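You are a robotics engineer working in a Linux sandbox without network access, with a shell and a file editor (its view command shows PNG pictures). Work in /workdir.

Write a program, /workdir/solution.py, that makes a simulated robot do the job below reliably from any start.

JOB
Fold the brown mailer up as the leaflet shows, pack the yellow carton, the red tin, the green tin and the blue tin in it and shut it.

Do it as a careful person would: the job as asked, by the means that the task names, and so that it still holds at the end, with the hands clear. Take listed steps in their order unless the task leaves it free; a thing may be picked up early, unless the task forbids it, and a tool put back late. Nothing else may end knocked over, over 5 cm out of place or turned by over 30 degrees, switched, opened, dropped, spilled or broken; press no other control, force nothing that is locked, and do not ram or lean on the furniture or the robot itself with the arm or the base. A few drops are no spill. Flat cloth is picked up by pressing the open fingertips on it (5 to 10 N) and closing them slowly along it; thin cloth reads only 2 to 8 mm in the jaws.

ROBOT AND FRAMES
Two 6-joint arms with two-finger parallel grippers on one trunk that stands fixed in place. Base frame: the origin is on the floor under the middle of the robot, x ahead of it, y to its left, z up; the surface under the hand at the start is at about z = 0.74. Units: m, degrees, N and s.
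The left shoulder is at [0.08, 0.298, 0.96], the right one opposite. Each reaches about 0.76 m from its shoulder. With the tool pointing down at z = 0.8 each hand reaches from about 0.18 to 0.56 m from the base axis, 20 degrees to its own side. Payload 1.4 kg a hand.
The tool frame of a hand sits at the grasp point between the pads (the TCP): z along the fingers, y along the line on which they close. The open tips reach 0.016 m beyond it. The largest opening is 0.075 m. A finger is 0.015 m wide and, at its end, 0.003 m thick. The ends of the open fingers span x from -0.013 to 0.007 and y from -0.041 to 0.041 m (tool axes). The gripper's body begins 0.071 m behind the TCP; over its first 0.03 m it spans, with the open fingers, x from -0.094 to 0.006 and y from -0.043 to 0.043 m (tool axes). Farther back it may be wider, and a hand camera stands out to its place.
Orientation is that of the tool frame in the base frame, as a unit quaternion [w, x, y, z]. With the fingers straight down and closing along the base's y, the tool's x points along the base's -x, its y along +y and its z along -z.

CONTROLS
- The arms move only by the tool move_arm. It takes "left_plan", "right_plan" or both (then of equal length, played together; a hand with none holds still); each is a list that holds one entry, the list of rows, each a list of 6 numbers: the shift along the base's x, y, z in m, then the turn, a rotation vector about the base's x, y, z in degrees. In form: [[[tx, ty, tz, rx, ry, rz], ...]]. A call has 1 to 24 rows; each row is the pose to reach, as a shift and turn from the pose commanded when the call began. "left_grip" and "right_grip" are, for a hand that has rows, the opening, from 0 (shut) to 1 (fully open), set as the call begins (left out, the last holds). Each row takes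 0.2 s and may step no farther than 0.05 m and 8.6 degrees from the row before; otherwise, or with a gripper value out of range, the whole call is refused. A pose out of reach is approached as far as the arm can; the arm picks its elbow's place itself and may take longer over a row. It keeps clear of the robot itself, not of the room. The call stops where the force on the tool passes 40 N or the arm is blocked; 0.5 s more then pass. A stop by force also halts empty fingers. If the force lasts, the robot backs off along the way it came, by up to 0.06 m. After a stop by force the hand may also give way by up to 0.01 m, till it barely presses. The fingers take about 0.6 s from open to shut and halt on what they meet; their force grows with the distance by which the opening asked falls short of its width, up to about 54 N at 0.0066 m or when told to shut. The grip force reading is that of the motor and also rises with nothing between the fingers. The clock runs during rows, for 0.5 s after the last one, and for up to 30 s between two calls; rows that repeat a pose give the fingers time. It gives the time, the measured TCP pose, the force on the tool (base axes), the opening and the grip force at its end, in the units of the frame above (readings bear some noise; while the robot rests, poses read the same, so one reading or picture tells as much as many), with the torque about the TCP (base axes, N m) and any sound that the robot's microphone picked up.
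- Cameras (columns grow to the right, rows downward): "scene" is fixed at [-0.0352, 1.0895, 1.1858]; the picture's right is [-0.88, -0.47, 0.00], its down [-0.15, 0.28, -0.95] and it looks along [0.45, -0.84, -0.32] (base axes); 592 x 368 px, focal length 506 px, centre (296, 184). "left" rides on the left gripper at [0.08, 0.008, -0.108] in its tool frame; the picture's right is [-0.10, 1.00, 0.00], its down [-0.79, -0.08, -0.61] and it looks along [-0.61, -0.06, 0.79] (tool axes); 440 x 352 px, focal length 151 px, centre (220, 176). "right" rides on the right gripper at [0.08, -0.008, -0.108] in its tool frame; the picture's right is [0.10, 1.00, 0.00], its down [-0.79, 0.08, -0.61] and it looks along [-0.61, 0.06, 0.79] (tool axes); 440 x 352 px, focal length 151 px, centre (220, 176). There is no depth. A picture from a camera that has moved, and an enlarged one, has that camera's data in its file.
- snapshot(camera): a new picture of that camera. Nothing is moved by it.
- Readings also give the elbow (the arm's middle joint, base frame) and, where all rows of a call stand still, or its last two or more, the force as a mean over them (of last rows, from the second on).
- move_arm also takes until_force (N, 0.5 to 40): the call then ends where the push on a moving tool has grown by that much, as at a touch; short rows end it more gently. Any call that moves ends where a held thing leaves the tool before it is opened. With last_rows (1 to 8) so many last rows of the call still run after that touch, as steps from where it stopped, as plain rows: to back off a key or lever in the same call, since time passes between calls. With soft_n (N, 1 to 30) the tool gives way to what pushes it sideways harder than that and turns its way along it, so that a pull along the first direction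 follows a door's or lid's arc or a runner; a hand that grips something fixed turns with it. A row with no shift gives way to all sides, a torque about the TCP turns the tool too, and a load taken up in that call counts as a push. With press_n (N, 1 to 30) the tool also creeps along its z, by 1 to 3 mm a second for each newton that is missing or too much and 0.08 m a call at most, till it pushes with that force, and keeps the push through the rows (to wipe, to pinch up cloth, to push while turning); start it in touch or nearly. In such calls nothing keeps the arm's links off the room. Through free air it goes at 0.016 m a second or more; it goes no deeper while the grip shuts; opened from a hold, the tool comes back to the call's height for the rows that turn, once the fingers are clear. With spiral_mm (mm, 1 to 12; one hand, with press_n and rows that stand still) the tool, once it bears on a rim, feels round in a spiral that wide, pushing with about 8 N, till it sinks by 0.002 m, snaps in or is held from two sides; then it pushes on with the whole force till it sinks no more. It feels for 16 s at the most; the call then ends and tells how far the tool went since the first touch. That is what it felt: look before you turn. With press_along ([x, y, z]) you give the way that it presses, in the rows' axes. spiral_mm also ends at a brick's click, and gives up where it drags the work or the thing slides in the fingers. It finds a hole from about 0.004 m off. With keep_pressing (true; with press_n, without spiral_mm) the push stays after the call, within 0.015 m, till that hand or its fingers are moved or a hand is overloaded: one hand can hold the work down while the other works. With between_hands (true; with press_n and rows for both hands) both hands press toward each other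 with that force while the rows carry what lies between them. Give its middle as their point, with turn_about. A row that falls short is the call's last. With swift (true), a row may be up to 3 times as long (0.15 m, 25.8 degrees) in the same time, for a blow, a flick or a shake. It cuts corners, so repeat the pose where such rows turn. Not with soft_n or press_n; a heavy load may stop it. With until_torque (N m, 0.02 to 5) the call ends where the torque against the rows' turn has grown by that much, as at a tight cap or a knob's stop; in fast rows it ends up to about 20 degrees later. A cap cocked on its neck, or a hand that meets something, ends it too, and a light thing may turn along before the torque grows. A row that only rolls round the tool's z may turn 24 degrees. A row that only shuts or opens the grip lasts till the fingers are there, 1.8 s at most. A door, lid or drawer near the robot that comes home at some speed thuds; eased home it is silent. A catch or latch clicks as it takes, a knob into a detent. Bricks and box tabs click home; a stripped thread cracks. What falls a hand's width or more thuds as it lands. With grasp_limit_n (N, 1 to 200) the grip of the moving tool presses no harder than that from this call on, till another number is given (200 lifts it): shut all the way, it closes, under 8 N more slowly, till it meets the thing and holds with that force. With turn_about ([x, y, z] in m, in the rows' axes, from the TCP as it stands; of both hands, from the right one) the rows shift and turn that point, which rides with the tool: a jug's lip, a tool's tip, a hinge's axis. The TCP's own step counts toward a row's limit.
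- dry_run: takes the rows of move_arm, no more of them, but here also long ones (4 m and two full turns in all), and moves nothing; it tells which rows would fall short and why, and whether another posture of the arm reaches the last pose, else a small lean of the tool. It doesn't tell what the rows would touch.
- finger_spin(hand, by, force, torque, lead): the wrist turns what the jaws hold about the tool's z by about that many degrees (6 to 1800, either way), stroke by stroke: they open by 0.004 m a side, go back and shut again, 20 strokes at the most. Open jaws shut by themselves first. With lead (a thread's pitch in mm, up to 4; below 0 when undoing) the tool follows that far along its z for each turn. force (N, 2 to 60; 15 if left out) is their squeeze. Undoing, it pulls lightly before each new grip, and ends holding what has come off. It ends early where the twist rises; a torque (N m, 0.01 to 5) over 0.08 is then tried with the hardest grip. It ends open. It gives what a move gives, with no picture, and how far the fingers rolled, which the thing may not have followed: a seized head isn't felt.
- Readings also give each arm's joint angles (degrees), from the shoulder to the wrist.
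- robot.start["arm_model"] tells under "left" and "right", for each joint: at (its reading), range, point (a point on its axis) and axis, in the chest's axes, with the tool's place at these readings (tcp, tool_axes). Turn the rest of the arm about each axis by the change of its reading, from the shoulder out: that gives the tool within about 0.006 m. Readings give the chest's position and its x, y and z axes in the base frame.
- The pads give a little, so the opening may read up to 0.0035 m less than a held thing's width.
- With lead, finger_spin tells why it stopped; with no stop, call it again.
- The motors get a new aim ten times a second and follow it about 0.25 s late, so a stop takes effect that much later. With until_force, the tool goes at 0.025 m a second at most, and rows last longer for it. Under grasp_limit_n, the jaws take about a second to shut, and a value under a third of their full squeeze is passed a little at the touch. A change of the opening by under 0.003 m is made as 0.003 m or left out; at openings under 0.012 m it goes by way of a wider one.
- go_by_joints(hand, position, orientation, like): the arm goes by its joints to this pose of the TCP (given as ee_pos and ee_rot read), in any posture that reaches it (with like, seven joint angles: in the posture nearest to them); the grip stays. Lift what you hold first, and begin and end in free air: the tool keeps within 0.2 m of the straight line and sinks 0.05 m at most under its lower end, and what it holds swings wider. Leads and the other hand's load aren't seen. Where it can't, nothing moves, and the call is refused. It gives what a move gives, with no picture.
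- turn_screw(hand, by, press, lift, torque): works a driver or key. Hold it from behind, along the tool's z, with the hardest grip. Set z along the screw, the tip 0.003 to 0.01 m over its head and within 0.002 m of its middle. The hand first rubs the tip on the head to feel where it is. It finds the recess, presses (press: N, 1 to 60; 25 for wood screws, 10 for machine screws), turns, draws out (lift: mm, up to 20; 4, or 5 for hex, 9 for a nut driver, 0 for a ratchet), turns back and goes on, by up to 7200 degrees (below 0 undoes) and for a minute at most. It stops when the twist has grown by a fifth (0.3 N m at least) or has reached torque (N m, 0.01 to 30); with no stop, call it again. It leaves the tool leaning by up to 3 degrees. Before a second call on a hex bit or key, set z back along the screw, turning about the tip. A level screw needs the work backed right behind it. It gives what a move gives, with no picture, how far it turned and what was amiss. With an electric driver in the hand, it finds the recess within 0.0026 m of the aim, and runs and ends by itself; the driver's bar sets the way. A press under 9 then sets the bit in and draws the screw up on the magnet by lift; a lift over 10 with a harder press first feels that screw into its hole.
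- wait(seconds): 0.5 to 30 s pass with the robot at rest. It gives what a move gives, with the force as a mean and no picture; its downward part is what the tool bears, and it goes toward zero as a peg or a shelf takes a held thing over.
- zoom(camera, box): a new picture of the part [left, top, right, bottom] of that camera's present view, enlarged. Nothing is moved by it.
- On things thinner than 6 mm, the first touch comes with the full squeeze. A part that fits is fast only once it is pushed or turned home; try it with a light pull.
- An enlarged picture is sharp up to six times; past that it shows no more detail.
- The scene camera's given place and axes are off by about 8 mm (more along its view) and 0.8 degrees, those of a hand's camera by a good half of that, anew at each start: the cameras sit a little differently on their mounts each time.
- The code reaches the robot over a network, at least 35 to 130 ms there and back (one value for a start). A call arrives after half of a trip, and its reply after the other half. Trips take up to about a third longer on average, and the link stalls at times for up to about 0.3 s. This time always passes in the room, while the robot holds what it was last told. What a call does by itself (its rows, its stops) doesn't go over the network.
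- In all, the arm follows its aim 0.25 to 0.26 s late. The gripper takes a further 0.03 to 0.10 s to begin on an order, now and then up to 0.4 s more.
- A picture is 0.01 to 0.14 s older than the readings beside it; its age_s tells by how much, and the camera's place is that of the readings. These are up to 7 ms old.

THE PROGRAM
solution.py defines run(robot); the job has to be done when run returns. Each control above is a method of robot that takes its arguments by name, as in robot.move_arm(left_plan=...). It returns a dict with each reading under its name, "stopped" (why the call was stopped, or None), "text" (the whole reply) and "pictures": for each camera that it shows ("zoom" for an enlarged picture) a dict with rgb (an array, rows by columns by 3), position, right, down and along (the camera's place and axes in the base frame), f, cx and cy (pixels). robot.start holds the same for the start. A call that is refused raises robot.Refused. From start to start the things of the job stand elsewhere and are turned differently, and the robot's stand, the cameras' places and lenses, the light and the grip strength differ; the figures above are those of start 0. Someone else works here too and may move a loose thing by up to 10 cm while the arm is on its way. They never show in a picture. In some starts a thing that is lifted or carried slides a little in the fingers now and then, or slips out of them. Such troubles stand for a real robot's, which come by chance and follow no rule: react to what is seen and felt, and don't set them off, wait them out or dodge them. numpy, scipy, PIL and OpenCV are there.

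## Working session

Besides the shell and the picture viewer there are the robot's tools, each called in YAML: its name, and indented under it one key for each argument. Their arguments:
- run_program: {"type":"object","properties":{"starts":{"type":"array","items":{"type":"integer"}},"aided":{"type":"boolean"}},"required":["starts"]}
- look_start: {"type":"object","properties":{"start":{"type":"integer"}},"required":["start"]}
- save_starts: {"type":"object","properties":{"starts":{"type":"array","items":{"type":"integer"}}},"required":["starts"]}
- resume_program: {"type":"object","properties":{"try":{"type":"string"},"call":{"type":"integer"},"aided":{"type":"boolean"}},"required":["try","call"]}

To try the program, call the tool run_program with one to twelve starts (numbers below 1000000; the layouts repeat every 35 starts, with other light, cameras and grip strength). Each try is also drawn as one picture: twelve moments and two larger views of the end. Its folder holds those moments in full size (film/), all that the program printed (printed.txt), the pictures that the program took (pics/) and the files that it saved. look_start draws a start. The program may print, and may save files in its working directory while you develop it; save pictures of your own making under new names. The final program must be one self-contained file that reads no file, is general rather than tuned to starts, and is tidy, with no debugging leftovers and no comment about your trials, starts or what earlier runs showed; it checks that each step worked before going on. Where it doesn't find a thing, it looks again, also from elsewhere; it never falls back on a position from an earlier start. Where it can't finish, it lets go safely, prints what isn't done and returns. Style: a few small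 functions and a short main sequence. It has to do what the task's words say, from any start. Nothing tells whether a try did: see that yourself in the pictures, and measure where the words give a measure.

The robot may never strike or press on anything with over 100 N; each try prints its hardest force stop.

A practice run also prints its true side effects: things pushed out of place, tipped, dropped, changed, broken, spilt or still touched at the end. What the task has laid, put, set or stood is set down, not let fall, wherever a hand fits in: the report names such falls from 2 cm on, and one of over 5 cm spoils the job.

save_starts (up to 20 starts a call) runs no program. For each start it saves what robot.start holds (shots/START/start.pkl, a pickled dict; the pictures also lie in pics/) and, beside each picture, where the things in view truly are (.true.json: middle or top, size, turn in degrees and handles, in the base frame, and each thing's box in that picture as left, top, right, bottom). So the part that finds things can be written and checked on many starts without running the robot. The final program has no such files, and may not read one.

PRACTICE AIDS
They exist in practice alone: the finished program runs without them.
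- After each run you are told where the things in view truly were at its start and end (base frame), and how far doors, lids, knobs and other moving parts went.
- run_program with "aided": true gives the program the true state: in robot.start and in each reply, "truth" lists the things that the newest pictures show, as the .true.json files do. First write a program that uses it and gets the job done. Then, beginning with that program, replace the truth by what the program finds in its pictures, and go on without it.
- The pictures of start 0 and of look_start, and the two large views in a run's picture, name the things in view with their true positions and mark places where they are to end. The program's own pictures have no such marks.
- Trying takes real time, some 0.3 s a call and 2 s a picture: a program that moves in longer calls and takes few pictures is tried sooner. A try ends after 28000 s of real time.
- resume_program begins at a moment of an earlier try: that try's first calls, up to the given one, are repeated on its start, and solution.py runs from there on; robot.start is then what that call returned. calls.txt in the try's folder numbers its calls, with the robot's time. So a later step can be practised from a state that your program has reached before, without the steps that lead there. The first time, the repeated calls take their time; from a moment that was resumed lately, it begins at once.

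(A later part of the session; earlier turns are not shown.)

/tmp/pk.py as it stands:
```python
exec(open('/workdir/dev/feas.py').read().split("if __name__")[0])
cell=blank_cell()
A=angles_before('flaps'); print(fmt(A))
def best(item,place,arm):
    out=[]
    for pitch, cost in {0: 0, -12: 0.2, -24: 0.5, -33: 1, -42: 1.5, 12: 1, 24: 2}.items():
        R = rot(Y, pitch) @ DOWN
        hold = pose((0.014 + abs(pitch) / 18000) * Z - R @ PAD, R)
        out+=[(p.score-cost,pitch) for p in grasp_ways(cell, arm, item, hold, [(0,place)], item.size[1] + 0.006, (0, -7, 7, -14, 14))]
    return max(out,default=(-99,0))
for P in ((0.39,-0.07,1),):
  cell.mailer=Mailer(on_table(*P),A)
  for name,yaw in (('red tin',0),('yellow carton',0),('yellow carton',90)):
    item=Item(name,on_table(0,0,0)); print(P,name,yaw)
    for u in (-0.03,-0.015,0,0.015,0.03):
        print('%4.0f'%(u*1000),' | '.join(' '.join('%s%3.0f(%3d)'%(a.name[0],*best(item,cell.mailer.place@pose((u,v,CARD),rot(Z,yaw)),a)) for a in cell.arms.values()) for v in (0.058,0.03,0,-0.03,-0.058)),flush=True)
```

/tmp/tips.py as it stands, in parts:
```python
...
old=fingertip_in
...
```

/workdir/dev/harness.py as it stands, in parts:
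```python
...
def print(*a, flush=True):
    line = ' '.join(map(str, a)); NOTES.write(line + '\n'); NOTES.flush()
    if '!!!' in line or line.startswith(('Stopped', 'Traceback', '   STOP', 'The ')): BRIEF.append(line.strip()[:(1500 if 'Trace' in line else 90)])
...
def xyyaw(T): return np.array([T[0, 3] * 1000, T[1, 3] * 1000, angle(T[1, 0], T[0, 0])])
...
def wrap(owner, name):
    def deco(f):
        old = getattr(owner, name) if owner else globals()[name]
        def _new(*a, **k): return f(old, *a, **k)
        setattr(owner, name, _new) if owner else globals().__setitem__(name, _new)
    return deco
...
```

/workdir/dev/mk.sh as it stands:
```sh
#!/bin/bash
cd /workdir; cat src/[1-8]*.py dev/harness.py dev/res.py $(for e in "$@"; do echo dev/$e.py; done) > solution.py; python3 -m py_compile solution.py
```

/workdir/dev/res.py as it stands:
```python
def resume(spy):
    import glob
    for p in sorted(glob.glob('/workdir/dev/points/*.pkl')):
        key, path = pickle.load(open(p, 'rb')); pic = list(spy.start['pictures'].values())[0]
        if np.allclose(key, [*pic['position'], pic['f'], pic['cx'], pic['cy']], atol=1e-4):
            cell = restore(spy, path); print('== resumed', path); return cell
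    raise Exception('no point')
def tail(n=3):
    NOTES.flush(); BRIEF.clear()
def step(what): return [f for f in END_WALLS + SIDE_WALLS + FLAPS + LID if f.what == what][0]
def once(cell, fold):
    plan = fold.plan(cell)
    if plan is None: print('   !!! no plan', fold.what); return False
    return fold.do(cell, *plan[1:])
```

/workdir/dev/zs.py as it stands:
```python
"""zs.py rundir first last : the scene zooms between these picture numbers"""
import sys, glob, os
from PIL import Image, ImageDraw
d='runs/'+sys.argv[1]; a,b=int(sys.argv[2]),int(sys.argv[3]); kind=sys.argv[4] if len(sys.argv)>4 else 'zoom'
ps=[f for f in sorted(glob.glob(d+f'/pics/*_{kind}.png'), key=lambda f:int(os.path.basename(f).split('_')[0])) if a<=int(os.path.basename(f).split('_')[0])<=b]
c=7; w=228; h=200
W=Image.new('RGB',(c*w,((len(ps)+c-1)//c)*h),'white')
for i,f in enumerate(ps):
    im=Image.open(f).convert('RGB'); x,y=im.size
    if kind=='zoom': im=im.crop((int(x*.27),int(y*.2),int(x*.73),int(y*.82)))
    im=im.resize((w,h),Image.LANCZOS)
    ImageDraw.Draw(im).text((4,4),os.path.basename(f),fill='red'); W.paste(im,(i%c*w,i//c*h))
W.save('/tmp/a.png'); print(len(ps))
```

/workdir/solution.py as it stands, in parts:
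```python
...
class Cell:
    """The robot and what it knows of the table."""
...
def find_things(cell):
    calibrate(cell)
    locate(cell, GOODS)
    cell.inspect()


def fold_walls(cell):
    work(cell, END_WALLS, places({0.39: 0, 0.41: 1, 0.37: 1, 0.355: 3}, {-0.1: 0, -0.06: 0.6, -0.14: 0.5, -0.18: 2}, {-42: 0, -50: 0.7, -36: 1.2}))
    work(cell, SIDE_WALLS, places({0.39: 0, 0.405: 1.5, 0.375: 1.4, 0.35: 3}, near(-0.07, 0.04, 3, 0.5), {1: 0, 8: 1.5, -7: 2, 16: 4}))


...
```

```bash
cd /workdir; cat dev/pk.py; echo ------; cat dev/peeky.py; echo -----; cat src/20_mailer.py | head -70; awk '$1>=980 && $1<=1024' runs/101_start49/trace.txt | cut -c1-200
```

```text
@wrap(Cell, 'shove')
def _(old, self, *a, **k):
    old(self, *a, **k); who = callers(1, 3)
    if who in PEEK: peek(self, 'peek ' + who)
@wrap(Cell, 'follow')
def _(old, self, *a, **k):
    r = old(self, *a, **k); who = sys._getframe(2).f_code.co_name
    if who in PEEK_FOLLOW: peek(self, f'peek {who} gap {a[0].gap * 1000:.1f}')
    return r
@wrap(None, 'let_go')
def _(old, cell, *a, **k):
    old(cell, *a, **k)
    if callers(1, 3) == 'roll_side': peek(cell, 'after roll_side')
PEEK, PEEK_FOLLOW = ('raise_side', 'roll_side', 'shut_lid'), ('squeeze_side',)
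------
def experiment(spy):
    main(spy)
-----


# ---------------------------------------------------------------- the mailer as a tree of hinged panels

CARD = 0.0028


class Panel:
    """A convex piece of the flat blank (mm; x runs from front to lid, y to the left), hinged along its first edge."""

    def __init__(self, parent, outline, creases=(0,), mirror=(1, 1)):
        self.parent, self.creases = parent, creases
        self.outline = np.c_[np.array(outline) * mirror / 1000, np.full(len(outline), CARD / 2)]
        self.edges = np.roll(self.outline, -1, 0) - self.outline
        normals = unit(np.cross(self.edges, Z))
        self.normals = normals * np.sign(dot(normals, self.outline - self.outline.mean(0)))[:, None]
        self.hinge = self.outline[:2].mean(0)
        self.out = -self.normals[0]
        self.axis = np.cross(self.out, Z)

    def beyond(self, points):
        """How far points of the flat blank lie outside the outline (negative within)."""
        return (points @ self.normals.T - dot(self.normals, self.outline)).max(-1)


def blank():
    wall = [(64, -100), (64, 100), (128.6, 100), (128.6, -100)]
    ear = [(127.3, 100), (66.8, 100), (67.5, 157), (70, 160.3), (111.5, 160.3), (125.5, 134)]
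    tuck = [(253.3, -88), (253.3, 88), (296, 88), (308.5, 82.5), (313.8, 70), (313.8, -70), (308.5, -82.5), (296, -88)]
    wing = [(248.7, 91.6), (130.5, 91.6), (140, 114.6), (160, 133.6), (185, 148.4), (229, 148.4)]
    panels = {
        'base': Panel(None, [(-64, -103.2), (-64, 103.2), (64, 103.2), (64, -103.2)], (0, 1, 2, 3)),
        'front': Panel('base', wall, (0, 1, 3), (-1, 1)),
        'back': Panel('base', wall, (0, 1, 2, 3)),
        'lid': Panel('back', [(128.6, -91.6), (128.6, 91.6), (253.3, 91.6), (253.3, -91.6)], (0, 1, 2, 3)),
        'tuck': Panel('lid', tuck)}
    for name, s in SIDE.items():
        panels.update({
            name + ' front ear': Panel('front', ear, mirror=(-1, s)),
            name + ' back ear': Panel('back', ear, mirror=(1, s)),
            name + ' wing': Panel('lid', wing, mirror=(1, s)),
            name + ' outer': Panel('base', [(-65.3, 103.2), (65.3, 103.2), (65.3, 168.3), (-65.3, 168.3)], (0, 2), (1, s)),
            name + ' top': Panel(name + ' outer', [(-62, 168.3), (62, 168.3), (62, 175.2), (-62, 175.2)], (0, 2), (1, s)),
            name + ' inner': Panel(name + ' top', [(-61.7, 175.2), (61.7, 175.2), (58.8, 238.5), (-58.8, 238.5)],
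                                   mirror=(1, s))})
    return panels


PANELS = blank()
HINGES = list(PANELS)[1:]


def lineage(name):
    return [name] + lineage(PANELS[name].parent) if name != 'base' else []


class Mailer:
    """Where the mailer stands and how far each crease is folded (degrees)."""

    def __init__(self, place, angles=None):
        self.place = place
        self.angles = dict.fromkeys(HINGES, 0.0) | (angles or {})
        self.frames = {'base': place}
        for name in HINGES:
            panel = PANELS[name]
            self.frames[name] = self.frames[panel.parent] @ turn_about(panel.hinge, panel.axis, self.angles[name])

    def folded(self, angles):
        return Mailer(self.place, self.angles | angles)

980 r n4 tip[ -23.1 -165.    80.3] miss[-1.9 -1.9 -2.9] F[-2.7 -0.6  1.9] gap 74.9 lead[0. 0. 0. 0. 0. 0.] approach<roll_side<do
981 r n2 tip[ -23.3 -164.    80. ] miss[-2.3 -0.8 -3.2] F[ 2.6 -2.3 -1.9] gap 74.9 lead[ 0.2 -0.5  0.3 -0.5  0.1  0.5] settle<approach<roll_side
982 r n2 tip[ -21.9 -163.8   80.7] miss[-0.9 -0.7 -2.6] F[ 0.2 -1.1 -2.5] gap 74.9 lead[ 0.2 -0.5  0.  -0.2  0.1  0.5] settle<approach<roll_side
983 r n2 tip[ -22.  -164.2   80.7] miss[-1.1 -1.1 -2.6] F[ 3.2 -0.9 -1.6] gap 74.9 lead[ 0.2 -0.5  0.1 -0.2  0.1  0.4] settle<approach<roll_side
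984 r n8 tip[ -22.5 -109.5   64.9] miss[-2.1  0.8 -0.6] F[-0.8 -2.   2.2] gap 68.8 lead[ 0.2 -0.5  0.1 -0.2  0.1  0.4] shove<roll_side<do
985 r n3 tip[-21.9 -92.   61.6] miss[-1.1 -1.8 -3. ] F[ 2.5 -2.7  0.5] gap 59.8 lead[ 0.1 -0.3  0.1 -0.2  0.4  0.3] shove<roll_side<do
986 r n2 tip[-22.3 -81.4  57.3] miss[-0.9 -2.5 -2. ] F[ 0.2 -1.2  1.1] gap 59.8 lead[ 0.2 -0.3 -0.  -0.   0.2  0.4] shove<roll_side<do
987 r n2 tip[-22.9 -79.5  45.6] miss[-0.6 -0.2 -0.9] F[ 4.7 -0.8 -0.9] gap 56.9 lead[ 0.3 -0.3 -0.1  0.   0.3  0.5] shove<roll_side<do
988 r n2 tip[-22.8 -82.   36.8] miss[ 0.1 -0.7 -0.2] F[-0.4 -1.   3.4] gap 51.1 lead[ 0.3 -0.3 -0.  -0.1  0.4  0.3] shove<roll_side<do
989 r n2 tip[-23.8 -83.9  26.3] miss[-0.3 -0.3 -0.8] F[-4.2 -2.9  4.1] gap 45.4 lead[ 0.3 -0.2 -0.   0.   0.5  0.4] shove<roll_side<do
990 r n2 tip[-24.1 -87.5  18.1] miss[ 0.  -1.  -0.5] F[-2.6 -1.8  3.5] gap 36.4 lead[ 0.3 -0.1 -0.1  0.2  0.5  0.2] shove<roll_side<do
991 r n2 tip[-24.1 -91.1  12.3] miss[ 0.7 -0.8  0.3] F[-2.9 -2.9  7.1] gap 28.4 lead[ 0.3 -0.  -0.3  0.5  0.4  0.3] shove<roll_side<do
992 r n4 tip[-24.5 -92.   10.9] miss[0.5 0.3 2.4] F[-0.9 -4.2 19.9] gap 26.3 lead[ 0.3  0.1 -0.3  0.4  0.2  0.3] squeeze_side<roll_side<do
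993 r n6 tip[-24.2 -95.9  10.6] miss[ 1.1 -2.2  0.4] F[-2.2 -4.4 16.6] gap 17.3 lead[ 0.3  0.1 -0.3  0.4  0.2  0.3] squeeze_side<roll_side<do
994 r n7 tip[ -23.8 -100.8    9.3] miss[ 1.  -2.8  1. ] F[ 2.6 -1.9 13.9] gap 8.6 lead[ 0.3  0.1 -0.3  0.4  0.2  0.3] squeeze_side<roll_side<do
995 r n6 tip[ -23.3 -102.1    9.3] miss[ 1.6 -2.1  0.7] F[ 1.1  0.9 12.4] gap 8.6 lead[ 0.3  0.1 -0.3  0.4  0.2  0.3] squeeze_side<roll_side<do
996 r n5 tip[ -22.6 -102.    10.1] miss[ 2.2 -2.   1.6] F[-0.6 -0.3 -0.3] gap 8.6 lead[ 0.3  0.1 -0.3  0.4  0.2  0.3] squeeze_side<roll_side<do
997 r n5 tip[ -29.3 -101.5    2.8] miss[-4.1 -1.6 -1.6] F[-0.3 -1.  15.7] gap 10.4 lead[ 0.3  0.1 -0.3  0.4  0.2  0.3] squeeze_side<roll_side<do
998 r n4 tip[ -29.3 -109.3    3.1] miss[-0.2 -7.4  0.2] F[-1.6 -3.6 13.4] gap 29.9 lead[0. 0. 0. 0. 0. 0.] let_go<roll_side<do
999 r n7 tip[ -30.1 -105.3   79.2] miss[-0.8 -3.8 -3.6] F[-0.5 -0.3 -2.9] gap 30.2 lead[0. 0. 0. 0. 0. 0.] let_go<roll_side<do
1000 r n5 tip[ -27.2 -102.3   81.8] miss[-2.2 -4.3 -3.1] F[ 3.6  1.1 -0.3] gap 0.0 lead[0. 0. 0. 0. 0. 0.] roll_side<do<do
1001 r n3 tip[ -27.  -100.9   72.3] miss[-2.  -3.  -1.6] F[-0.2 -0.9  1.9] gap 0.0 lead[0. 0. 0. 0. 0. 0.] roll_side<do<do
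1002 r n2 tip[-26.2 -97.6  72.5] miss[-1.2  0.4 -1.4] F[-1.4 -1.2  0.1] gap 0.0 lead[ 0.4  0.1 -0.4  0.2  0.5  0.4] settle<roll_side<do
1003 r n2 tip[-24.9 -97.5  73.3] miss[ 0.1  0.4 -0.6] F[-2.5 -2.4 -0.8] gap 0.0 lead[ 0.3 -0.  -0.6  0.3  0.6  0.5] settle<roll_side<do
1004 r n3 tip[-26.  -98.6  70.1] miss[-1.  -0.6  1.2] F[-0.5 -0.2  9.4] gap 0.0 lead[ 0.3 -0.  -0.6  0.3  0.6  0.5] press_down<roll_side<do
1005 r n2 tip[-26.4 -98.2  69.7] miss[-1.2 -0.1 -0.2] F[-3.7 -1.3 10.5] gap 0.0 lead[ 0.3 -0.  -0.6  0.3  0.6  0.5] press_down<roll_side<do
1006 r n2 tip[-27.  -98.   69.2] miss[-1.9  0.  -0.5] F[ 0.6 -1.7 15.5] gap 0.0 lead[ 0.3 -0.  -0.6  0.3  0.6  0.5] press_down<roll_side<do
1007 r n2 tip[-28.9 -99.7  67.4] miss[-3.8 -1.5 -2.2] F[-0.8 -0.3 23.4] gap 0.0 lead[ 0.3 -0.  -0.6  0.3  0.6  0.5] press_down<roll_side<do
1008 r n3 tip[ -30.7 -100.8   84. ] miss[-1.8 -1.1 -3.9] F[-2.  -0.2 -1.4] gap 0.0 lead[0. 0. 0. 0. 0. 0.] let_go<roll_side<do
1009 r n5 tip[-27.3 -96.2  82.8] miss[-2.2 -1.2 -2.1] F[ 0.1 -1.2  1.3] gap 0.0 lead[0. 0. 0. 0. 0. 0.] roll_side<do<do
1010 r n3 tip[-27.3 -96.   72.3] miss[-2.2 -1.  -1.6] F[-0.6 -0.3  1.6] gap 0.0 lead[0. 0. 0. 0. 0. 0.] roll_side<do<do
1011 r n2 tip[-26.4 -95.6  72.9] miss[-1.3 -0.6 -1. ] F[ 1.9  0.3 -0.5] gap 0.0 lead[ 0.3 -0.  -0.4  0.   0.6  0.2] settle<roll_side<do
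1012 r n2 tip[-25.1 -95.   73.4] miss[-0.1 -0.  -0.6] F[-2.  -0.9  1. ] gap 0.0 lead[ 0.3 -0.  -0.6  0.1  0.7  0.3] settle<roll_side<do
1013 r n3 tip[-24.9 -95.9  68.9] miss[ 0.1 -0.9 -0. ] F[-0.5  0.   1.7] gap 0.0 lead[ 0.3 -0.  -0.6  0.1  0.7  0.3] press_down<roll_side<do
1014 r n2 tip[-26.3 -95.2  66.9] miss[-1.2 -0.2 -3. ] F[2.3 1.4 0.1] gap 0.0 lead[ 0.3 -0.  -0.6  0.1  0.7  0.3] press_down<roll_side<do
1015 r n2 tip[-28.3 -95.1  62.7] miss[-3.1 -0.1 -4.2] F[0.7 0.4 3. ] gap 0.0 lead[ 0.3 -0.  -0.6  0.1  0.7  0.3] press_down<roll_side<do
1016 r n2 tip[-30.8 -95.4  59.1] miss[-5.3 -0.3 -7.7] F[0.1 2.7 4.5] gap 0.0 lead[ 0.3 -0.  -0.6  0.1  0.7  0.3] press_down<roll_side<do
1017 r n3 tip[-32.  -96.3  83.1] miss[-1.  -1.  -4.6] F[-0.5  0.2 -2.9] gap 0.0 lead[0. 0. 0. 0. 0. 0.] let_go<roll_side<do
1018 l n4 tip[-67.2  35.   34.1] miss[-1.3  0.2 -1. ] F[ 3.5 -2.2 -0.8] gap 30.2 lead[0. 0. 0. 0. 0. 0.] let_go<leave<do
1019 l n6 tip[-66.4  34.2 107.7] miss[-0.6 -0.7 -2.4] F[ 0.4 -1.  -3.3] gap 30.2 lead[0. 0. 0. 0. 0. 0.] let_go<leave<do
1020 l n13 tip[-52.6 167.7 227. ] miss[-0.5  0.1 -1. ] F[ 1.9 -0.7 -0.1] gap 30.2 lead[0. 0. 0. 0. 0. 0.] travel<look_at<inspect
1021 r n15 tip[  -4.2 -214.6  235.8] miss[-0.4 -2.2 -4. ] F[-4.7  2.9 -1.1] gap 0.0 lead[0. 0. 0. 0. 0. 0.] travel<look_at<inspect
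```

```bash
cd /workdir; python3 dev/zs.py 102_start26 640 1450
```

```text
51
```

View /tmp/a.png

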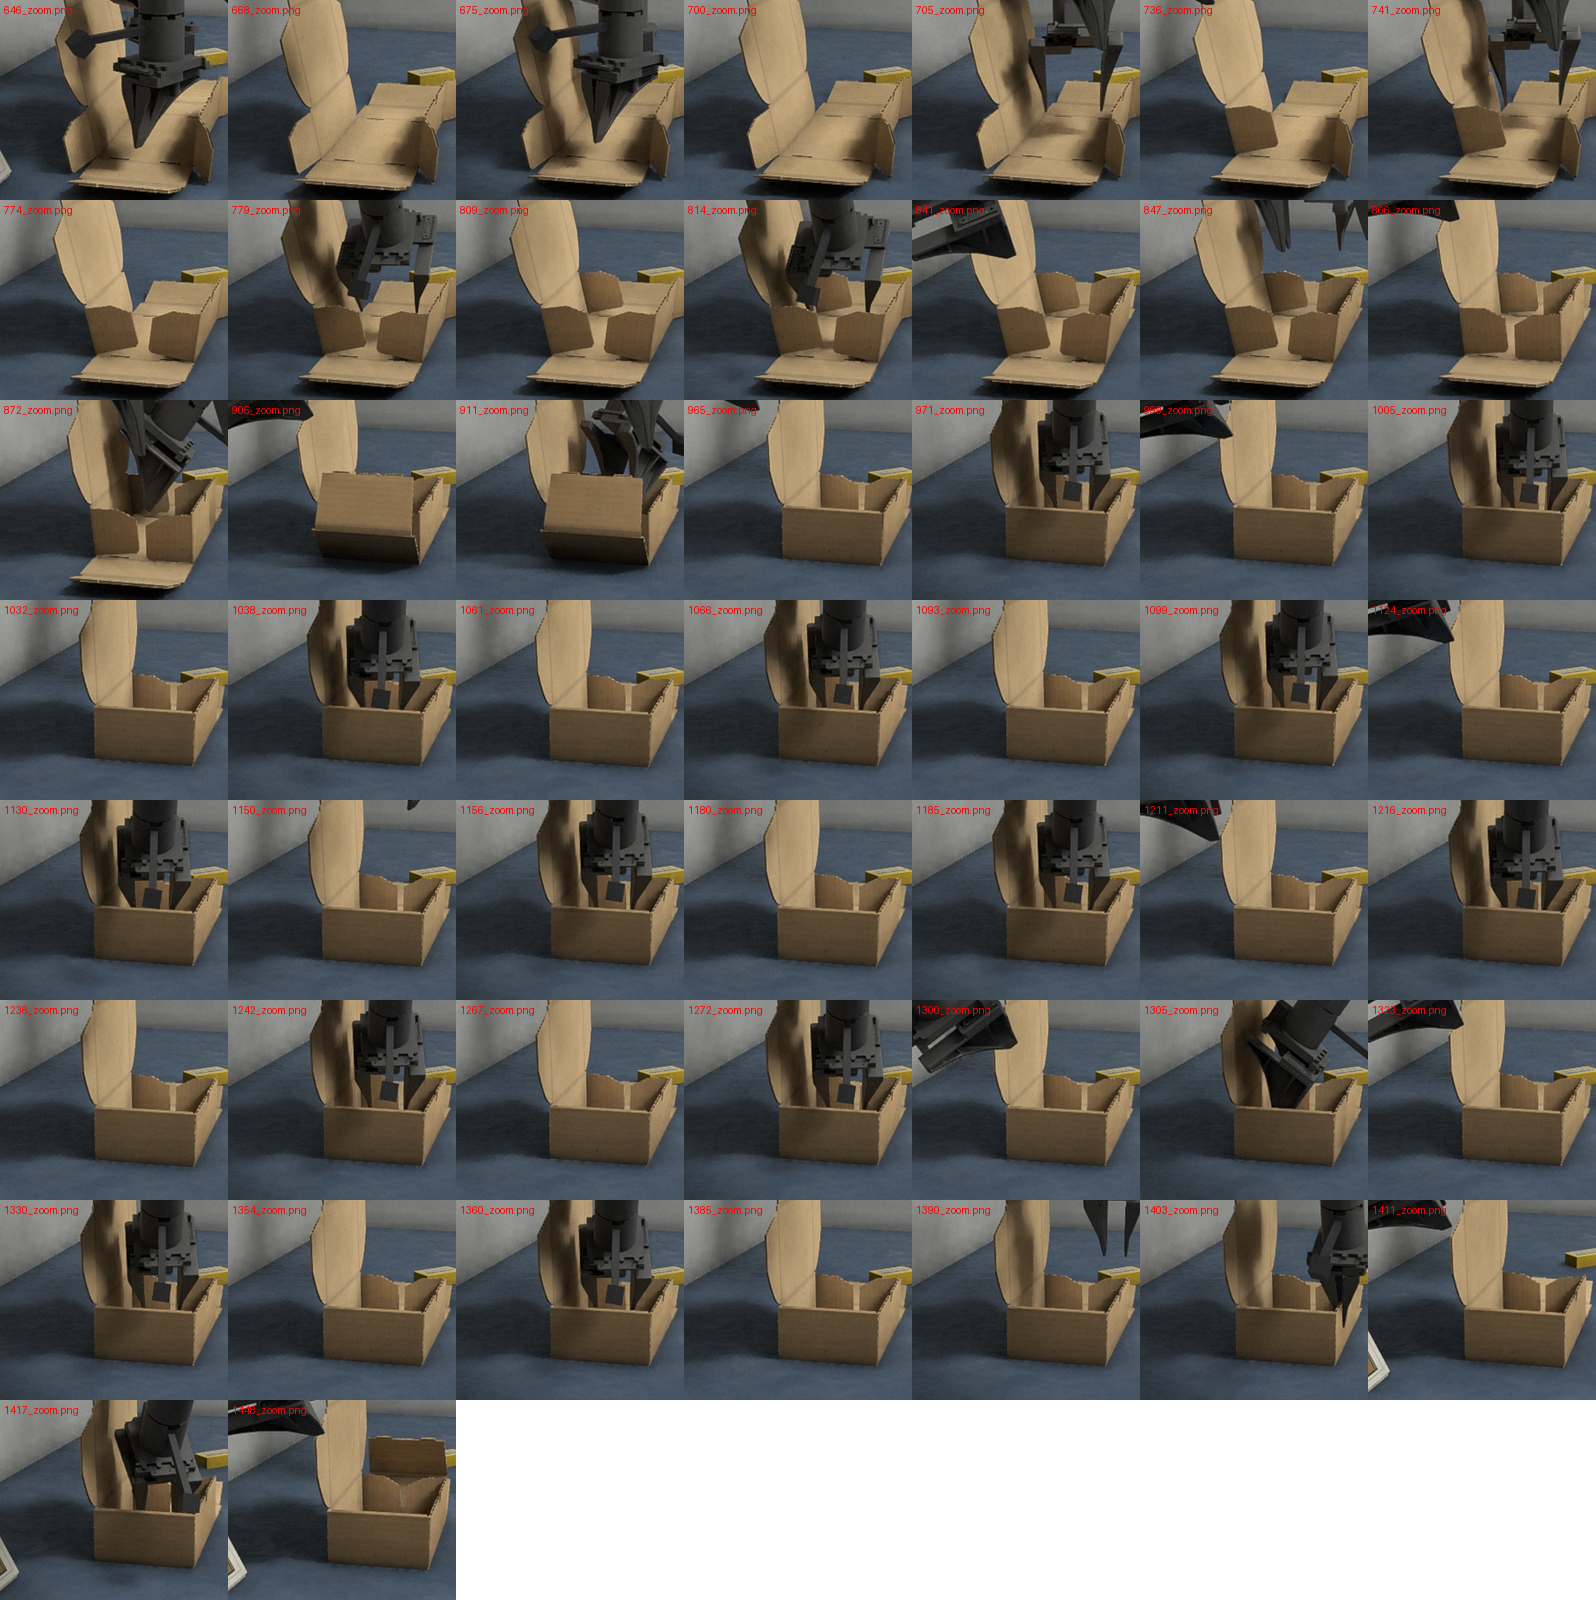

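```bash
cd /workdir; cp solution.py dev/solution_102.py; cp -r src src_102; cat > dev/e1.py <<'E'
@wrap(None, 'attempt')
def _(old, cell, fold, place, plan):
    n = cell.robot.n; ok = old(cell, fold, place, plan)
    if not ok: print('   !!! attempt failed', fold.what, n, cell.robot.n, bool(plan), xyyaw(place), xyyaw(cell.mailer.place))
    return ok
def experiment(spy):
    cell = Cell(spy)
    find_things(cell); fold_walls(cell)
E
dev/mk.sh pk e1
```

```text
(no output)
```

run_program:
  starts: [28,26,63]
  aided: true

```text
start 28: the program ran to its end; ended at 1838 s after 1053 calls; force stops 0; side effects: none; picture: runs/103_start28/film.png
truly, at the start (base frame, m): brown mailer middle [0.32, -0.071, 0.741], turned -62.0 degrees; yellow carton middle [0.304, -0.309, 0.751], turned -6.0 degrees; brown mailer inside top [0.324, -0.069, 0.743], turned -62.0 degrees; red tin middle [0.292, 0.203, 0.75], turned -132.0 degrees; green tin middle [0.288, 0.309, 0.75], turned 45.0 degrees; blue tin middle [0.324, -0.457, 0.75], turned 167.0 degrees; brown mailer left outer wall middle [0.256, 0.049, 0.741], turned to 0.0 degrees (shut 90.0, open 0.0); brown mailer left wall top middle [0.239, 0.08, 0.741], turned to 0.0 degrees (shut 90.0, open 0.0); brown mailer left inner wall middle [0.222, 0.111, 0.741], turned to 0.0 degrees (shut 90.0, open 0.0); brown mailer left back ear middle [0.343, 0.088, 0.741], turned to 0.0 degrees (shut 90.0, open 0.0); brown mailer left front ear middle [0.175, -0.003, 0.741], turned to -0.0 degrees (shut 90.0, open 0.0); brown mailer right front ear middle [0.297, -0.229, 0.741], turned to -0.0 degrees (shut 90.0, open 0.0); brown mailer back wall middle [0.405, -0.025, 0.741], turned to -0.0 degrees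 (shut 90.0, open 0.0); brown mailer front wall middle [0.236, -0.117, 0.741], turned to 0.0 degrees (shut 90.0, open 0.0); brown mailer right outer wall middle [0.385, -0.191, 0.741], turned to 0.0 degrees (shut 90.0, open 0.0); brown mailer right wall top middle [0.402, -0.222, 0.741], turned to 0.0 degrees (shut 90.0, open 0.0)
truly, at the end (base frame, m): brown mailer middle [0.387, -0.106, 0.741], turned -91.0 degrees; yellow carton middle [0.348, -0.552, 0.751], turned 1.0 degrees; brown mailer inside top [0.391, -0.106, 0.743], turned -91.0 degrees; red tin middle [0.374, 0.364, 0.75], turned -160.0 degrees; green tin middle [0.288, 0.309, 0.75], turned 45.0 degrees; blue tin middle [0.324, -0.457, 0.75], turned 167.0 degrees; brown mailer left lid wing middle [0.455, 0.009, 0.87], turned to 0.0 degrees (shut 90.0, open 0.0); brown mailer right lid wing middle [0.453, -0.223, 0.87], turned to -1.8 degrees (shut 90.0, open 0.0); brown mailer tuck flap middle [0.456, -0.107, 0.96], turned to -0.1 degrees (shut 90.0, open 0.0); brown mailer left wall top middle [0.388, -0.006, 0.807], turned to 87.0 degrees (shut 90.0, open 0.0); brown mailer right wall top middle [0.386, -0.207, 0.806], turned to 93.3 degrees (shut 90.0, open 0.0); brown mailer lid middle [0.454, -0.107, 0.869], turned to -0.8 degrees (shut 90.0, open 0.0); brown mailer left outer wall middle [0.388, -0.003, 0.774], turned to 89.6 degrees (shut 90.0, open 0.0); brown mailer left inner wall middle [0.388, -0.01, 0.775], turned to 92.3 degrees (shut 90.0, open 0.0); brown mailer right outer wall middle [0.386, -0.21, 0.774], turned to 89.6 degrees (shut 90.0, open 0.0); brown mailer right inner wall middle [0.386, -0.203, 0.774], turned to 86.0 degrees (shut 90.0, open 0.0)
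truly, parts that move: brown mailer left outer wall turns from 90 (shut) to 0 (open) degrees: 0 at the start, -0.2 to 91.9 on the way, 89.6 at the end; brown mailer left wall top turns from 90 (shut) to 0 (open) degrees: 0 at the start, -0.6 to 89.4 on the way, 87 at the end; brown mailer left inner wall turns from 90 (shut) to 0 (open) degrees: 0 at the start, -0.1 to 110.8 on the way, 92.3 at the end; brown mailer left back ear turns from 90 (shut) to 0 (open) degrees: 0 at the start, -35.4 to 154.3 on the way, 89.6 at the end; brown mailer left front ear turns from 90 (shut) to 0 (open) degrees: -0 at the start, -49.6 to 149.4 on the way, 89.6 at the end; brown mailer right front ear turns from 90 (shut) to 0 (open) degrees: -0 at the start, -26.8 to 152.1 on the way, 89.6 at the end; brown mailer back wall turns from 90 (shut) to 0 (open) degrees: -0 at the start, -0.3 to 149.7 on the way, 89.4 at the end; brown mailer front wall turns from 90 (shut) to 0 (open) degrees: 0 at the start, 0 to 152.3 on the way, 90 at the end
!!! NOT DONE pry up the front 265
!!! attempt failed pry up the front 238 265 True [ 390. -100.  -42.] [ 388.6 -102.4  -41.9
end 1053 real 1251 cpu 218

start 26: the program ran to its end; ended at 2228 s after 1341 calls; force stops 0; side effects: none; picture: runs/103_start26/film.png
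truly, at the start (base frame, m): brown mailer middle [0.299, 0.008, 0.741], turned -127.0 degrees; yellow carton middle [0.424, -0.32, 0.751], turned 128.0 degrees; brown mailer inside top [0.302, 0.005, 0.743], turned -127.0 degrees; red tin middle [0.321, 0.263, 0.75], turned -92.0 degrees; green tin middle [0.475, 0.267, 0.75], turned -100.0 degrees; blue tin middle [0.217, -0.318, 0.75], turned 120.0 degrees; brown mailer right lid wing middle [0.381, -0.202, 0.741], turned to 0.0 degrees (shut 90.0, open 0.0); brown mailer left wall top middle [0.404, 0.144, 0.741], turned to 0.0 degrees (shut 90.0, open 0.0); brown mailer left outer wall middle [0.382, 0.116, 0.741], turned to 0.0 degrees (shut 90.0, open 0.0); brown mailer left front ear middle [0.302, 0.168, 0.741], turned to -0.0 degrees (shut 90.0, open 0.0); brown mailer left inner wall middle [0.425, 0.172, 0.741], turned to 0.0 degrees (shut 90.0, open 0.0); brown mailer right back ear middle [0.297, -0.152, 0.741], turned to 0.0 degrees (shut 90.0, open 0.0); brown mailer lid middle [0.451, -0.109, 0.741], turned to -0.0 degrees (shut 90.0, open 0.0); brown mailer left back ear middle [0.453, 0.052, 0.741], turned to 0.0 degrees (shut 90.0, open 0.0); brown mailer back wall middle [0.376, -0.051, 0.741], turned to -0.0 degrees (shut 90.0, open 0.0); brown mailer right outer wall middle [0.217, -0.1, 0.741], turned to 0.0 degrees (shut 90.0, open 0.0)
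truly, at the end (base frame, m): brown mailer middle [0.4, -0.062, 0.741], turned -87.0 degrees; yellow carton middle [0.412, -0.465, 0.751], turned 48.0 degrees; brown mailer inside top [0.404, -0.062, 0.743], turned -87.0 degrees; red tin middle [0.321, 0.263, 0.75], turned -92.0 degrees; green tin middle [0.475, 0.267, 0.75], turned -100.0 degrees; blue tin middle [0.297, -0.507, 0.75], turned 12.0 degrees; brown mailer right lid wing middle [0.473, -0.175, 0.87], turned to -1.7 degrees (shut 90.0, open 0.0); brown mailer left lid wing middle [0.46, 0.057, 0.87], turned to 0.1 degrees (shut 90.0, open 0.0); brown mailer tuck flap middle [0.469, -0.059, 0.96], turned to -0.8 degrees (shut 90.0, open 0.0); brown mailer right wall top middle [0.405, -0.162, 0.806], turned to 93.7 degrees (shut 90.0, open 0.0); brown mailer left wall top middle [0.395, 0.038, 0.807], turned to 89.1 degrees (shut 90.0, open 0.0); brown mailer right outer wall middle [0.405, -0.166, 0.774], turned to 89.6 degrees (shut 90.0, open 0.0); brown mailer right inner wall middle [0.405, -0.158, 0.774], turned to 85.7 degrees (shut 90.0, open 0.0); brown mailer right back ear middle [0.44, -0.16, 0.773], turned to 89.6 degrees (shut 90.0, open 0.0); brown mailer lid middle [0.466, -0.059, 0.869], turned to -0.9 degrees (shut 90.0, open 0.0); brown mailer left outer wall middle [0.395, 0.041, 0.774], turned to 89.6 degrees (shut 90.0, open 0.0)
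truly, parts that move: brown mailer right lid wing turns from 90 (shut) to 0 (open) degrees: 0 at the start, -24.5 to 54.8 on the way, -1.7 at the end; brown mailer left wall top turns from 90 (shut) to 0 (open) degrees: 0 at the start, -1.7 to 92.3 on the way, 89.1 at the end; brown mailer left outer wall turns from 90 (shut) to 0 (open) degrees: 0 at the start, -0.2 to 91.9 on the way, 89.6 at the end; brown mailer left front ear turns from 90 (shut) to 0 (open) degrees: -0 at the start, -41.7 to 151.4 on the way, 89.6 at the end; brown mailer left inner wall turns from 90 (shut) to 0 (open) degrees: 0 at the start, 0 to 110.7 on the way, 90.2 at the end; brown mailer right back ear turns from 90 (shut) to 0 (open) degrees: 0 at the start, -32.5 to 156.1 on the way, 89.6 at the end; brown mailer lid turns from 90 (shut) to 0 (open) degrees: -0 at the start, -14.8 to 12.9 on the way, -0.9 at the end; brown mailer left back ear turns from 90 (shut) to 0 (open) degrees: 0 at the start, -32.5 to 147.2 on the way, 89.6 at the end
!!! attempt failed pry up the front 217 242 True [ 390. -140.  -42.] [ 378.  -139.4  -43.9
!!! NOT DONE raise the left side 763
!!! attempt failed raise the left side 713 763 True [ 390. -190.    1.] [ 397.3 -183.7   -
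STOP 876 stopped in row 3 (left hand): the held thing left the tool; the commanded pose is
!!! NOT DONE raise the right side 1019
!!! attempt failed raise the right side 969 1019 True [ 390. -190.    1.] [ 384.  -182.7  
!!! NOT DONE raise the right side 1129
!!! attempt failed raise the right side 1076 1129 True [ 390. -190.    1.] [ 384.7 -177.3 
end 1341 real 1490 cpu 226

start 63: the program ran to its end; ended at 1753 s after 1034 calls; force stops 0; side effects: none; picture: runs/103_start63/film.png
truly, at the start (base frame, m): brown mailer middle [0.32, -0.071, 0.741], turned -62.0 degrees; yellow carton middle [0.304, -0.309, 0.751], turned -6.0 degrees; brown mailer inside top [0.324, -0.069, 0.743], turned -62.0 degrees; red tin middle [0.292, 0.203, 0.75], turned -132.0 degrees; green tin middle [0.288, 0.309, 0.75], turned 45.0 degrees; blue tin middle [0.324, -0.457, 0.75], turned 167.0 degrees; brown mailer left outer wall middle [0.256, 0.049, 0.741], turned to 0.0 degrees (shut 90.0, open 0.0); brown mailer right outer wall middle [0.385, -0.191, 0.741], turned to 0.0 degrees (shut 90.0, open 0.0); brown mailer right wall top middle [0.402, -0.222, 0.741], turned to 0.0 degrees (shut 90.0, open 0.0); brown mailer left wall top middle [0.239, 0.08, 0.741], turned to 0.0 degrees (shut 90.0, open 0.0); brown mailer right front ear middle [0.297, -0.229, 0.741], turned to -0.0 degrees (shut 90.0, open 0.0); brown mailer right inner wall middle [0.418, -0.253, 0.741], turned to 0.0 degrees (shut 90.0, open 0.0); brown mailer left inner wall middle [0.222, 0.111, 0.741], turned to 0.0 degrees (shut 90.0, open 0.0); brown mailer left back ear middle [0.343, 0.088, 0.741], turned to 0.0 degrees (shut 90.0, open 0.0); brown mailer left front ear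 middle [0.175, -0.003, 0.741], turned to -0.0 degrees (shut 90.0, open 0.0); brown mailer right back ear middle [0.465, -0.139, 0.741], turned to 0.0 degrees (shut 90.0, open 0.0)
truly, at the end (base frame, m): brown mailer middle [0.394, -0.1, 0.741], turned -90.0 degrees; yellow carton middle [0.35, -0.552, 0.751], turned 0.0 degrees; brown mailer inside top [0.398, -0.1, 0.743], turned -90.0 degrees; red tin middle [0.375, 0.363, 0.75], turned -162.0 degrees; green tin middle [0.288, 0.309, 0.75], turned 45.0 degrees; blue tin middle [0.324, -0.457, 0.75], turned 167.0 degrees; brown mailer right lid wing middle [0.463, -0.216, 0.87], turned to -2.1 degrees (shut 90.0, open 0.0); brown mailer left lid wing middle [0.461, 0.017, 0.87], turned to 0.0 degrees (shut 90.0, open 0.0); brown mailer tuck flap middle [0.465, -0.099, 0.96], turned to -0.7 degrees (shut 90.0, open 0.0); brown mailer right wall top middle [0.395, -0.2, 0.806], turned to 93.7 degrees (shut 90.0, open 0.0); brown mailer left wall top middle [0.394, 0.0, 0.806], turned to 93.0 degrees (shut 90.0, open 0.0); brown mailer lid middle [0.461, -0.099, 0.869], turned to -1.4 degrees (shut 90.0, open 0.0); brown mailer right outer wall middle [0.395, -0.203, 0.774], turned to 89.6 degrees (shut 90.0, open 0.0); brown mailer right inner wall middle [0.395, -0.196, 0.774], turned to 85.6 degrees (shut 90.0, open 0.0); brown mailer right back ear middle [0.43, -0.2, 0.773], turned to 89.6 degrees (shut 90.0, open 0.0); brown mailer left outer wall middle [0.394, 0.004, 0.774], turned to 89.6 degrees (shut 90.0, open 0.0)
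truly, parts that move: brown mailer left outer wall turns from 90 (shut) to 0 (open) degrees: 0 at the start, -0.2 to 90.8 on the way, 89.6 at the end; brown mailer right outer wall turns from 90 (shut) to 0 (open) degrees: 0 at the start, -0.2 to 90.4 on the way, 89.6 at the end; brown mailer right wall top turns from 90 (shut) to 0 (open) degrees: 0 at the start, -3.6 to 98.8 on the way, 93.7 at the end; brown mailer left wall top turns from 90 (shut) to 0 (open) degrees: 0 at the start, -0.5 to 98.3 on the way, 93 at the end; brown mailer right front ear turns from 90 (shut) to 0 (open) degrees: -0 at the start, -30 to 150.5 on the way, 89.6 at the end; brown mailer right inner wall turns from 90 (shut) to 0 (open) degrees: 0 at the start, 0 to 104.2 on the way, 85.6 at the end; brown mailer left inner wall turns from 90 (shut) to 0 (open) degrees: 0 at the start, 0 to 106.5 on the way, 86.4 at the end; brown mailer left back ear turns from 90 (shut) to 0 (open) degrees: 0 at the start, -32.6 to 152.8 on the way, 89.6 at the end
!!! NOT DONE pry up the front 260
!!! attempt failed pry up the front 235 260 True [ 390. -100.  -42.] [ 387.  -102.   -42.1
end 1034 real 1232 cpu 221
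```

```bash
cd /workdir; python3 dev/rolls.py 20 103; grep -n -A45 "draw the end" runs/103_start26/notes.txt | grep -v "peek" | cut -c1-200 | head -60; grep -E "^==|!!!|STOP" runs/103_start26/notes.txt | tail -32 | cut -c1-170
```

```text
103_26 689 draw R
103_26 713 rais L 49/8/32 68/8/32 32/?/20 54/?/20 76/?/20 90/2/20 90/7/22 90/2/21 90/2/21 91/3/21 FAIL f90,90 b83,83 e95,92
103_26 763 draw R
103_26 784 rais L 57/?/20 78/2/21 51/?/20 58/?/20 80/?/20 91/5/22 92/11/30 92/34/37 91/77/34 91/78/34 f84,84 b82,83 e93,95
103_26 834 roll L 68/65/24 76/66/25 86/67/25 89/76/30 90/82/40 90/85/53 89/85/67 89/86/76 90/69/111 90/69/111 90/69/110 STOP 90/72/108 CLICK886 f83,84 b85,84 e90,90 gap 30.6,30.6
103_26 969 rais R ?/-2/? ?/?/? ?/-2/14 ?/-2/? ?/?/? ?/?/? ?/?/? ?/?/? ?/?/? ?/?/? FAIL f88,88 b88,88 e91,93
103_26 1076 rais R ?/-2/? ?/?/? ?/-2/14 ?/-2/? ?/?/? ?/?/? ?/?/? ?/?/? ?/?/? ?/?/? FAIL f88,88 b89,89 e91,93
103_26 1214 rais R 53/7/30 ?/7/30 34/?/20 58/?/20 80/?/20 90/6/23 90/13/33 90/34/39 86/84/29 86/87/29 f90,90 b?,? e91,93
103_26 1265 roll R 66/66/24 75/66/25 87/65/25 90/75/27 88/88/32 89/98/36 89/98/51 89/98/63 89/95/68 89/74/98 90/73/107 90/72/108 90/78/102 CLICK1308 90/81/100 f91,91 b?,? e90,90 gap 30.6,30.6
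103_28 713 draw R
103_28 735 rais L 52/7/29 71/7/29 33/?/19 56/?/19 80/?/19 90/6/22 92/13/32 92/36/37 88/85/34 88/87/34 f84,84 b84,84 e89,89
103_28 786 roll L 69/66/23 78/66/24 90/64/24 90/75/31 90/84/39 90/88/50 90/89/62 90/89/73 90/69/111 90/69/111 90/72/108 90/77/104 CLICK836 f84,84 b85,85 e90,90 gap 30.4,30.4
103_28 921 rais R 52/8/31 ?/8/31 34/?/20 59/?/20 81/?/20 90/7/26 90/17/40 90/44/40 84/83/35 85/83/35 f88,88 b88,88 e90,91
103_28 972 roll R 68/65/25 74/67/27 86/64/26 90/73/28 90/86/34 90/99/36 90/99/52 90/99/60 90/91/71 89/75/97 90/73/107 90/74/107 90/78/102 CLICK1019 90/82/98 f90,90 b?,? e90,90 gap 29.5,29.5
103_63 704 draw R
103_63 727 rais L 52/7/31 72/7/31 33/?/20 58/?/20 80/?/20 90/6/25 91/16/39 91/39/41 82/72/37 90/73/36 f86,86 b83,85 e92,104
103_63 778 roll L 72/59/26 80/61/28 90/60/27 90/73/32 90/85/36 90/92/46 90/98/51 90/98/62 90/86/78 90/70/106 90/74/106 90/74/106 90/77/103 CLICK821 90/82/99 f86,86 b86,87 e90,90 gap 30.1,30.6
103_63 913 rais R 53/7/31 ?/7/31 34/?/20 58/?/20 81/?/20 90/7/27 90/18/39 90/43/40 86/77/35 85/84/35 f88,88 b88,88 e89,91
103_63 963 roll R 68/65/25 77/64/26 89/64/25 90/75/29 90/86/34 90/99/39 89/98/51 89/98/62 90/84/82 90/71/104 90/76/104 90/76/104 90/78/102 CLICK1005 90/82/98 f90,90 b?,? e90,90 gap 29.2,29.7
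82:== 689 draw the end walls upright right 12  (real 846, waited 678)
83-   [694] approach<take [ 394.6 -181.6   -0.3] err [-19.4 -12.6  -2.3] n514 s0.002 RFE=75(92)
84-   [713] inspect<do [ 395.4 -184.    -0.2] err [-19.6 -15.   -2.2] n846 s0.003 front=88 back=83 LW=-1(0) RW=-2(-2)
85-== 713 raise the left side left 2/2  (real 885, waited 706)
86-   [718] approach<take [ 395.1 -179.7   -0.1] err [-19.9 -10.7  -2.1] n483 s0.004 front=87(90) LFE=86(90) RFE=78(92)
100-   [763] inspect<do [ 397.3 -183.7   -1.2] err [-18.7 -13.7  -2.2] n785 s0.003 LFE=86(90) LW=0(0) LO=50(51) LT=6(1) LI=19(20) RW=-2(-2)
101-   !!! NOT DONE raise the left side 763
102-   !!! attempt failed raise the left side 713 763 True [ 390. -190.    1.] [ 397.3 -183.7   -1.2]
103:== 763 draw the end walls upright right 12  (real 935, waited 754)
104-   [768] approach<take [ 397.3 -182.4   -1.2] err [-18.7 -12.4  -2.2] n369 s0.003 RFE=77(91) RBE=88(92)
105-   [784] inspect<do [ 397.7 -182.2   -2.6] err [-19.3 -14.2  -2.6] n774 s0.003 front=86 back=83 LFE=86(90) LW=-1(0) LT=9(1) LI=17(20) RW=-3(-2)
106-== 784 raise the left side left 3/1  (real 970, waited 779)
107-   [789] approach<take [ 398.1 -181.8   -2.5] err [-18.9 -13.8  -2.5] n277 s0.002 LFE=86(90) RFE=77(91)
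121-   [834] inspect<do [ 396.2 -184.4   -2.6] err [-18.8 -15.4  -2.6] n661 s0.003 LW=-0(0) LO=50(52) LT=39(50) LI=31(21) RW=-1(-2)
122-== 834 roll over the left side left -1/5  (real 1019, waited 825)
123-   [840] approach<take [ 396.7 -182.    -2.6] err [-18.3 -13.   -2.6] n290 s0.002 RFE=77(91)
135-   STOP 876 stopped in row 3 (left hand): the held thing left the tool; the commanded pose is now the measured one squeeze_side<roll_side<do
137-   [881] after roll_side: [ 416. -168.    0.  741.    0.] LT=72 LFE=90 LI=107 LO=90 RFE=91 front=84 RBE=87 back=84 LBE=90
138-   SOUND 886 heard: click, click press_down<roll_side<do
139-   [890] after roll_side: [ 417. -168.    0.  741.    0.] LT=88 LFE=90 RFE=91 LI=91 LO=90 front=85 RBE=87 back=88 LBE=90
140-   [901] after roll_side: [ 417. -168.    0.  741.    0.] LT=90 LFE=90 LI=90 LO=90 RFE=91 front=85 RBE=87 back=88 LBE=90
141-   [908] inspect<do [ 383.9 -187.4   -2.9] err [-19.1 -14.4  -1.9] n779 s0.003 front=86 back=87 LFE=90 LBE=90(90) LW=0(0) LO=86 LT=81(90) LI=90 RFE=77(91) RW=-1(-2)
142-== 908 turn in the right back ear right 7/-3  (real 1076, waited 877)
143-   [913] approach<take [ 383.7 -186.8   -3.2] err [-19.3 -13.8  -2.2] n361 s0.002 RFE=77(91)
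144-   [939] inspect<do [ 384.2 -186.6   -3.1] err [-19.8 -13.6  -2.1] n801 s0.003 LW=-2(0) RBE=93(93) RW=-4(-2)
145-== 939 turn in the right front ear right 9/4  (real 1111, waited 909)
146-   [944] approach<take [ 384.4 -188.2   -3.2] err [-19.6 -15.2  -2.2] n507 s0.002 RFE=77(91)
147-   [969] inspect<do [ 384.9 -186.5   -3. ] err [-19.1 -12.5  -2. ] n791 s0.002 LW=-1(0) RFE=81 RW=-3(-2)
148-== 969 raise the right side right -4/-0  (real 1146, waited 939)
== 404 bring [ 390. -110.    1.]  (real 475, waited 383)
== 468 pry up the left inner right 7  (real 542, waited 442)
== 494 pry up the right inner right 7  (real 570, waited 468)
== 520 bring [ 390. -190.    1.]  (real 632, waited 491)
== 552 turn in the left back ear left -5/10  (real 673, waited 526)
== 588 turn in the left front ear left 10/6  (real 719, waited 565)
== 622 turn in the right back ear right 1/8  (real 765, waited 606)
== 656 turn in the right front ear right 10/4  (real 804, waited 640)
== 689 draw the end walls upright right 12  (real 846, waited 678)
== 713 raise the left side left 2/2  (real 885, waited 706)
   !!! NOT DONE raise the left side 763
   !!! attempt failed raise the left side 713 763 True [ 390. -190.    1.] [ 397.3 -183.7   -1.2]
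== 763 draw the end walls upright right 12  (real 935, waited 754)
== 784 raise the left side left 3/1  (real 970, waited 779)
== 834 roll over the left side left -1/5  (real 1019, waited 825)
   STOP 876 stopped in row 3 (left hand): the held thing left the tool; the commanded pose is now the measured one squeeze_side<roll_side<do
== 908 turn in the right back ear right 7/-3  (real 1076, waited 877)
== 939 turn in the right front ear right 9/4  (real 1111, waited 909)
== 969 raise the right side right -4/-0  (real 1146, waited 939)
   !!! NOT DONE raise the right side 1019
   !!! attempt failed raise the right side 969 1019 True [ 390. -190.    1.] [ 384.  -182.7   -2.5]
== 1019 turn in the right back ear right 8/3  (real 1192, waited 981)
== 1046 turn in the right front ear right 9/4  (real 1222, waited 1009)
== 1076 raise the right side right -5/-2  (real 1253, waited 1036)
   !!! NOT DONE raise the right side 1129
   !!! attempt failed raise the right side 1076 1129 True [ 390. -190.    1.] [ 384.7 -177.3   -1.9]
== 1129 turn in the right back ear right 7/2  (real 1293, waited 1074)
== 1158 turn in the right front ear right 9/4  (real 1325, waited 1103)
== 1191 bring [390. -70.   1.]  (real 1358, waited 1129)
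== 1214 raise the right side right 2/-0  (real 1382, waited 1147)
== 1265 roll over the right side right -1/4  (real 1422, waited 1185)
== end 1341 real 1490 waited 1250 cpu 226
```

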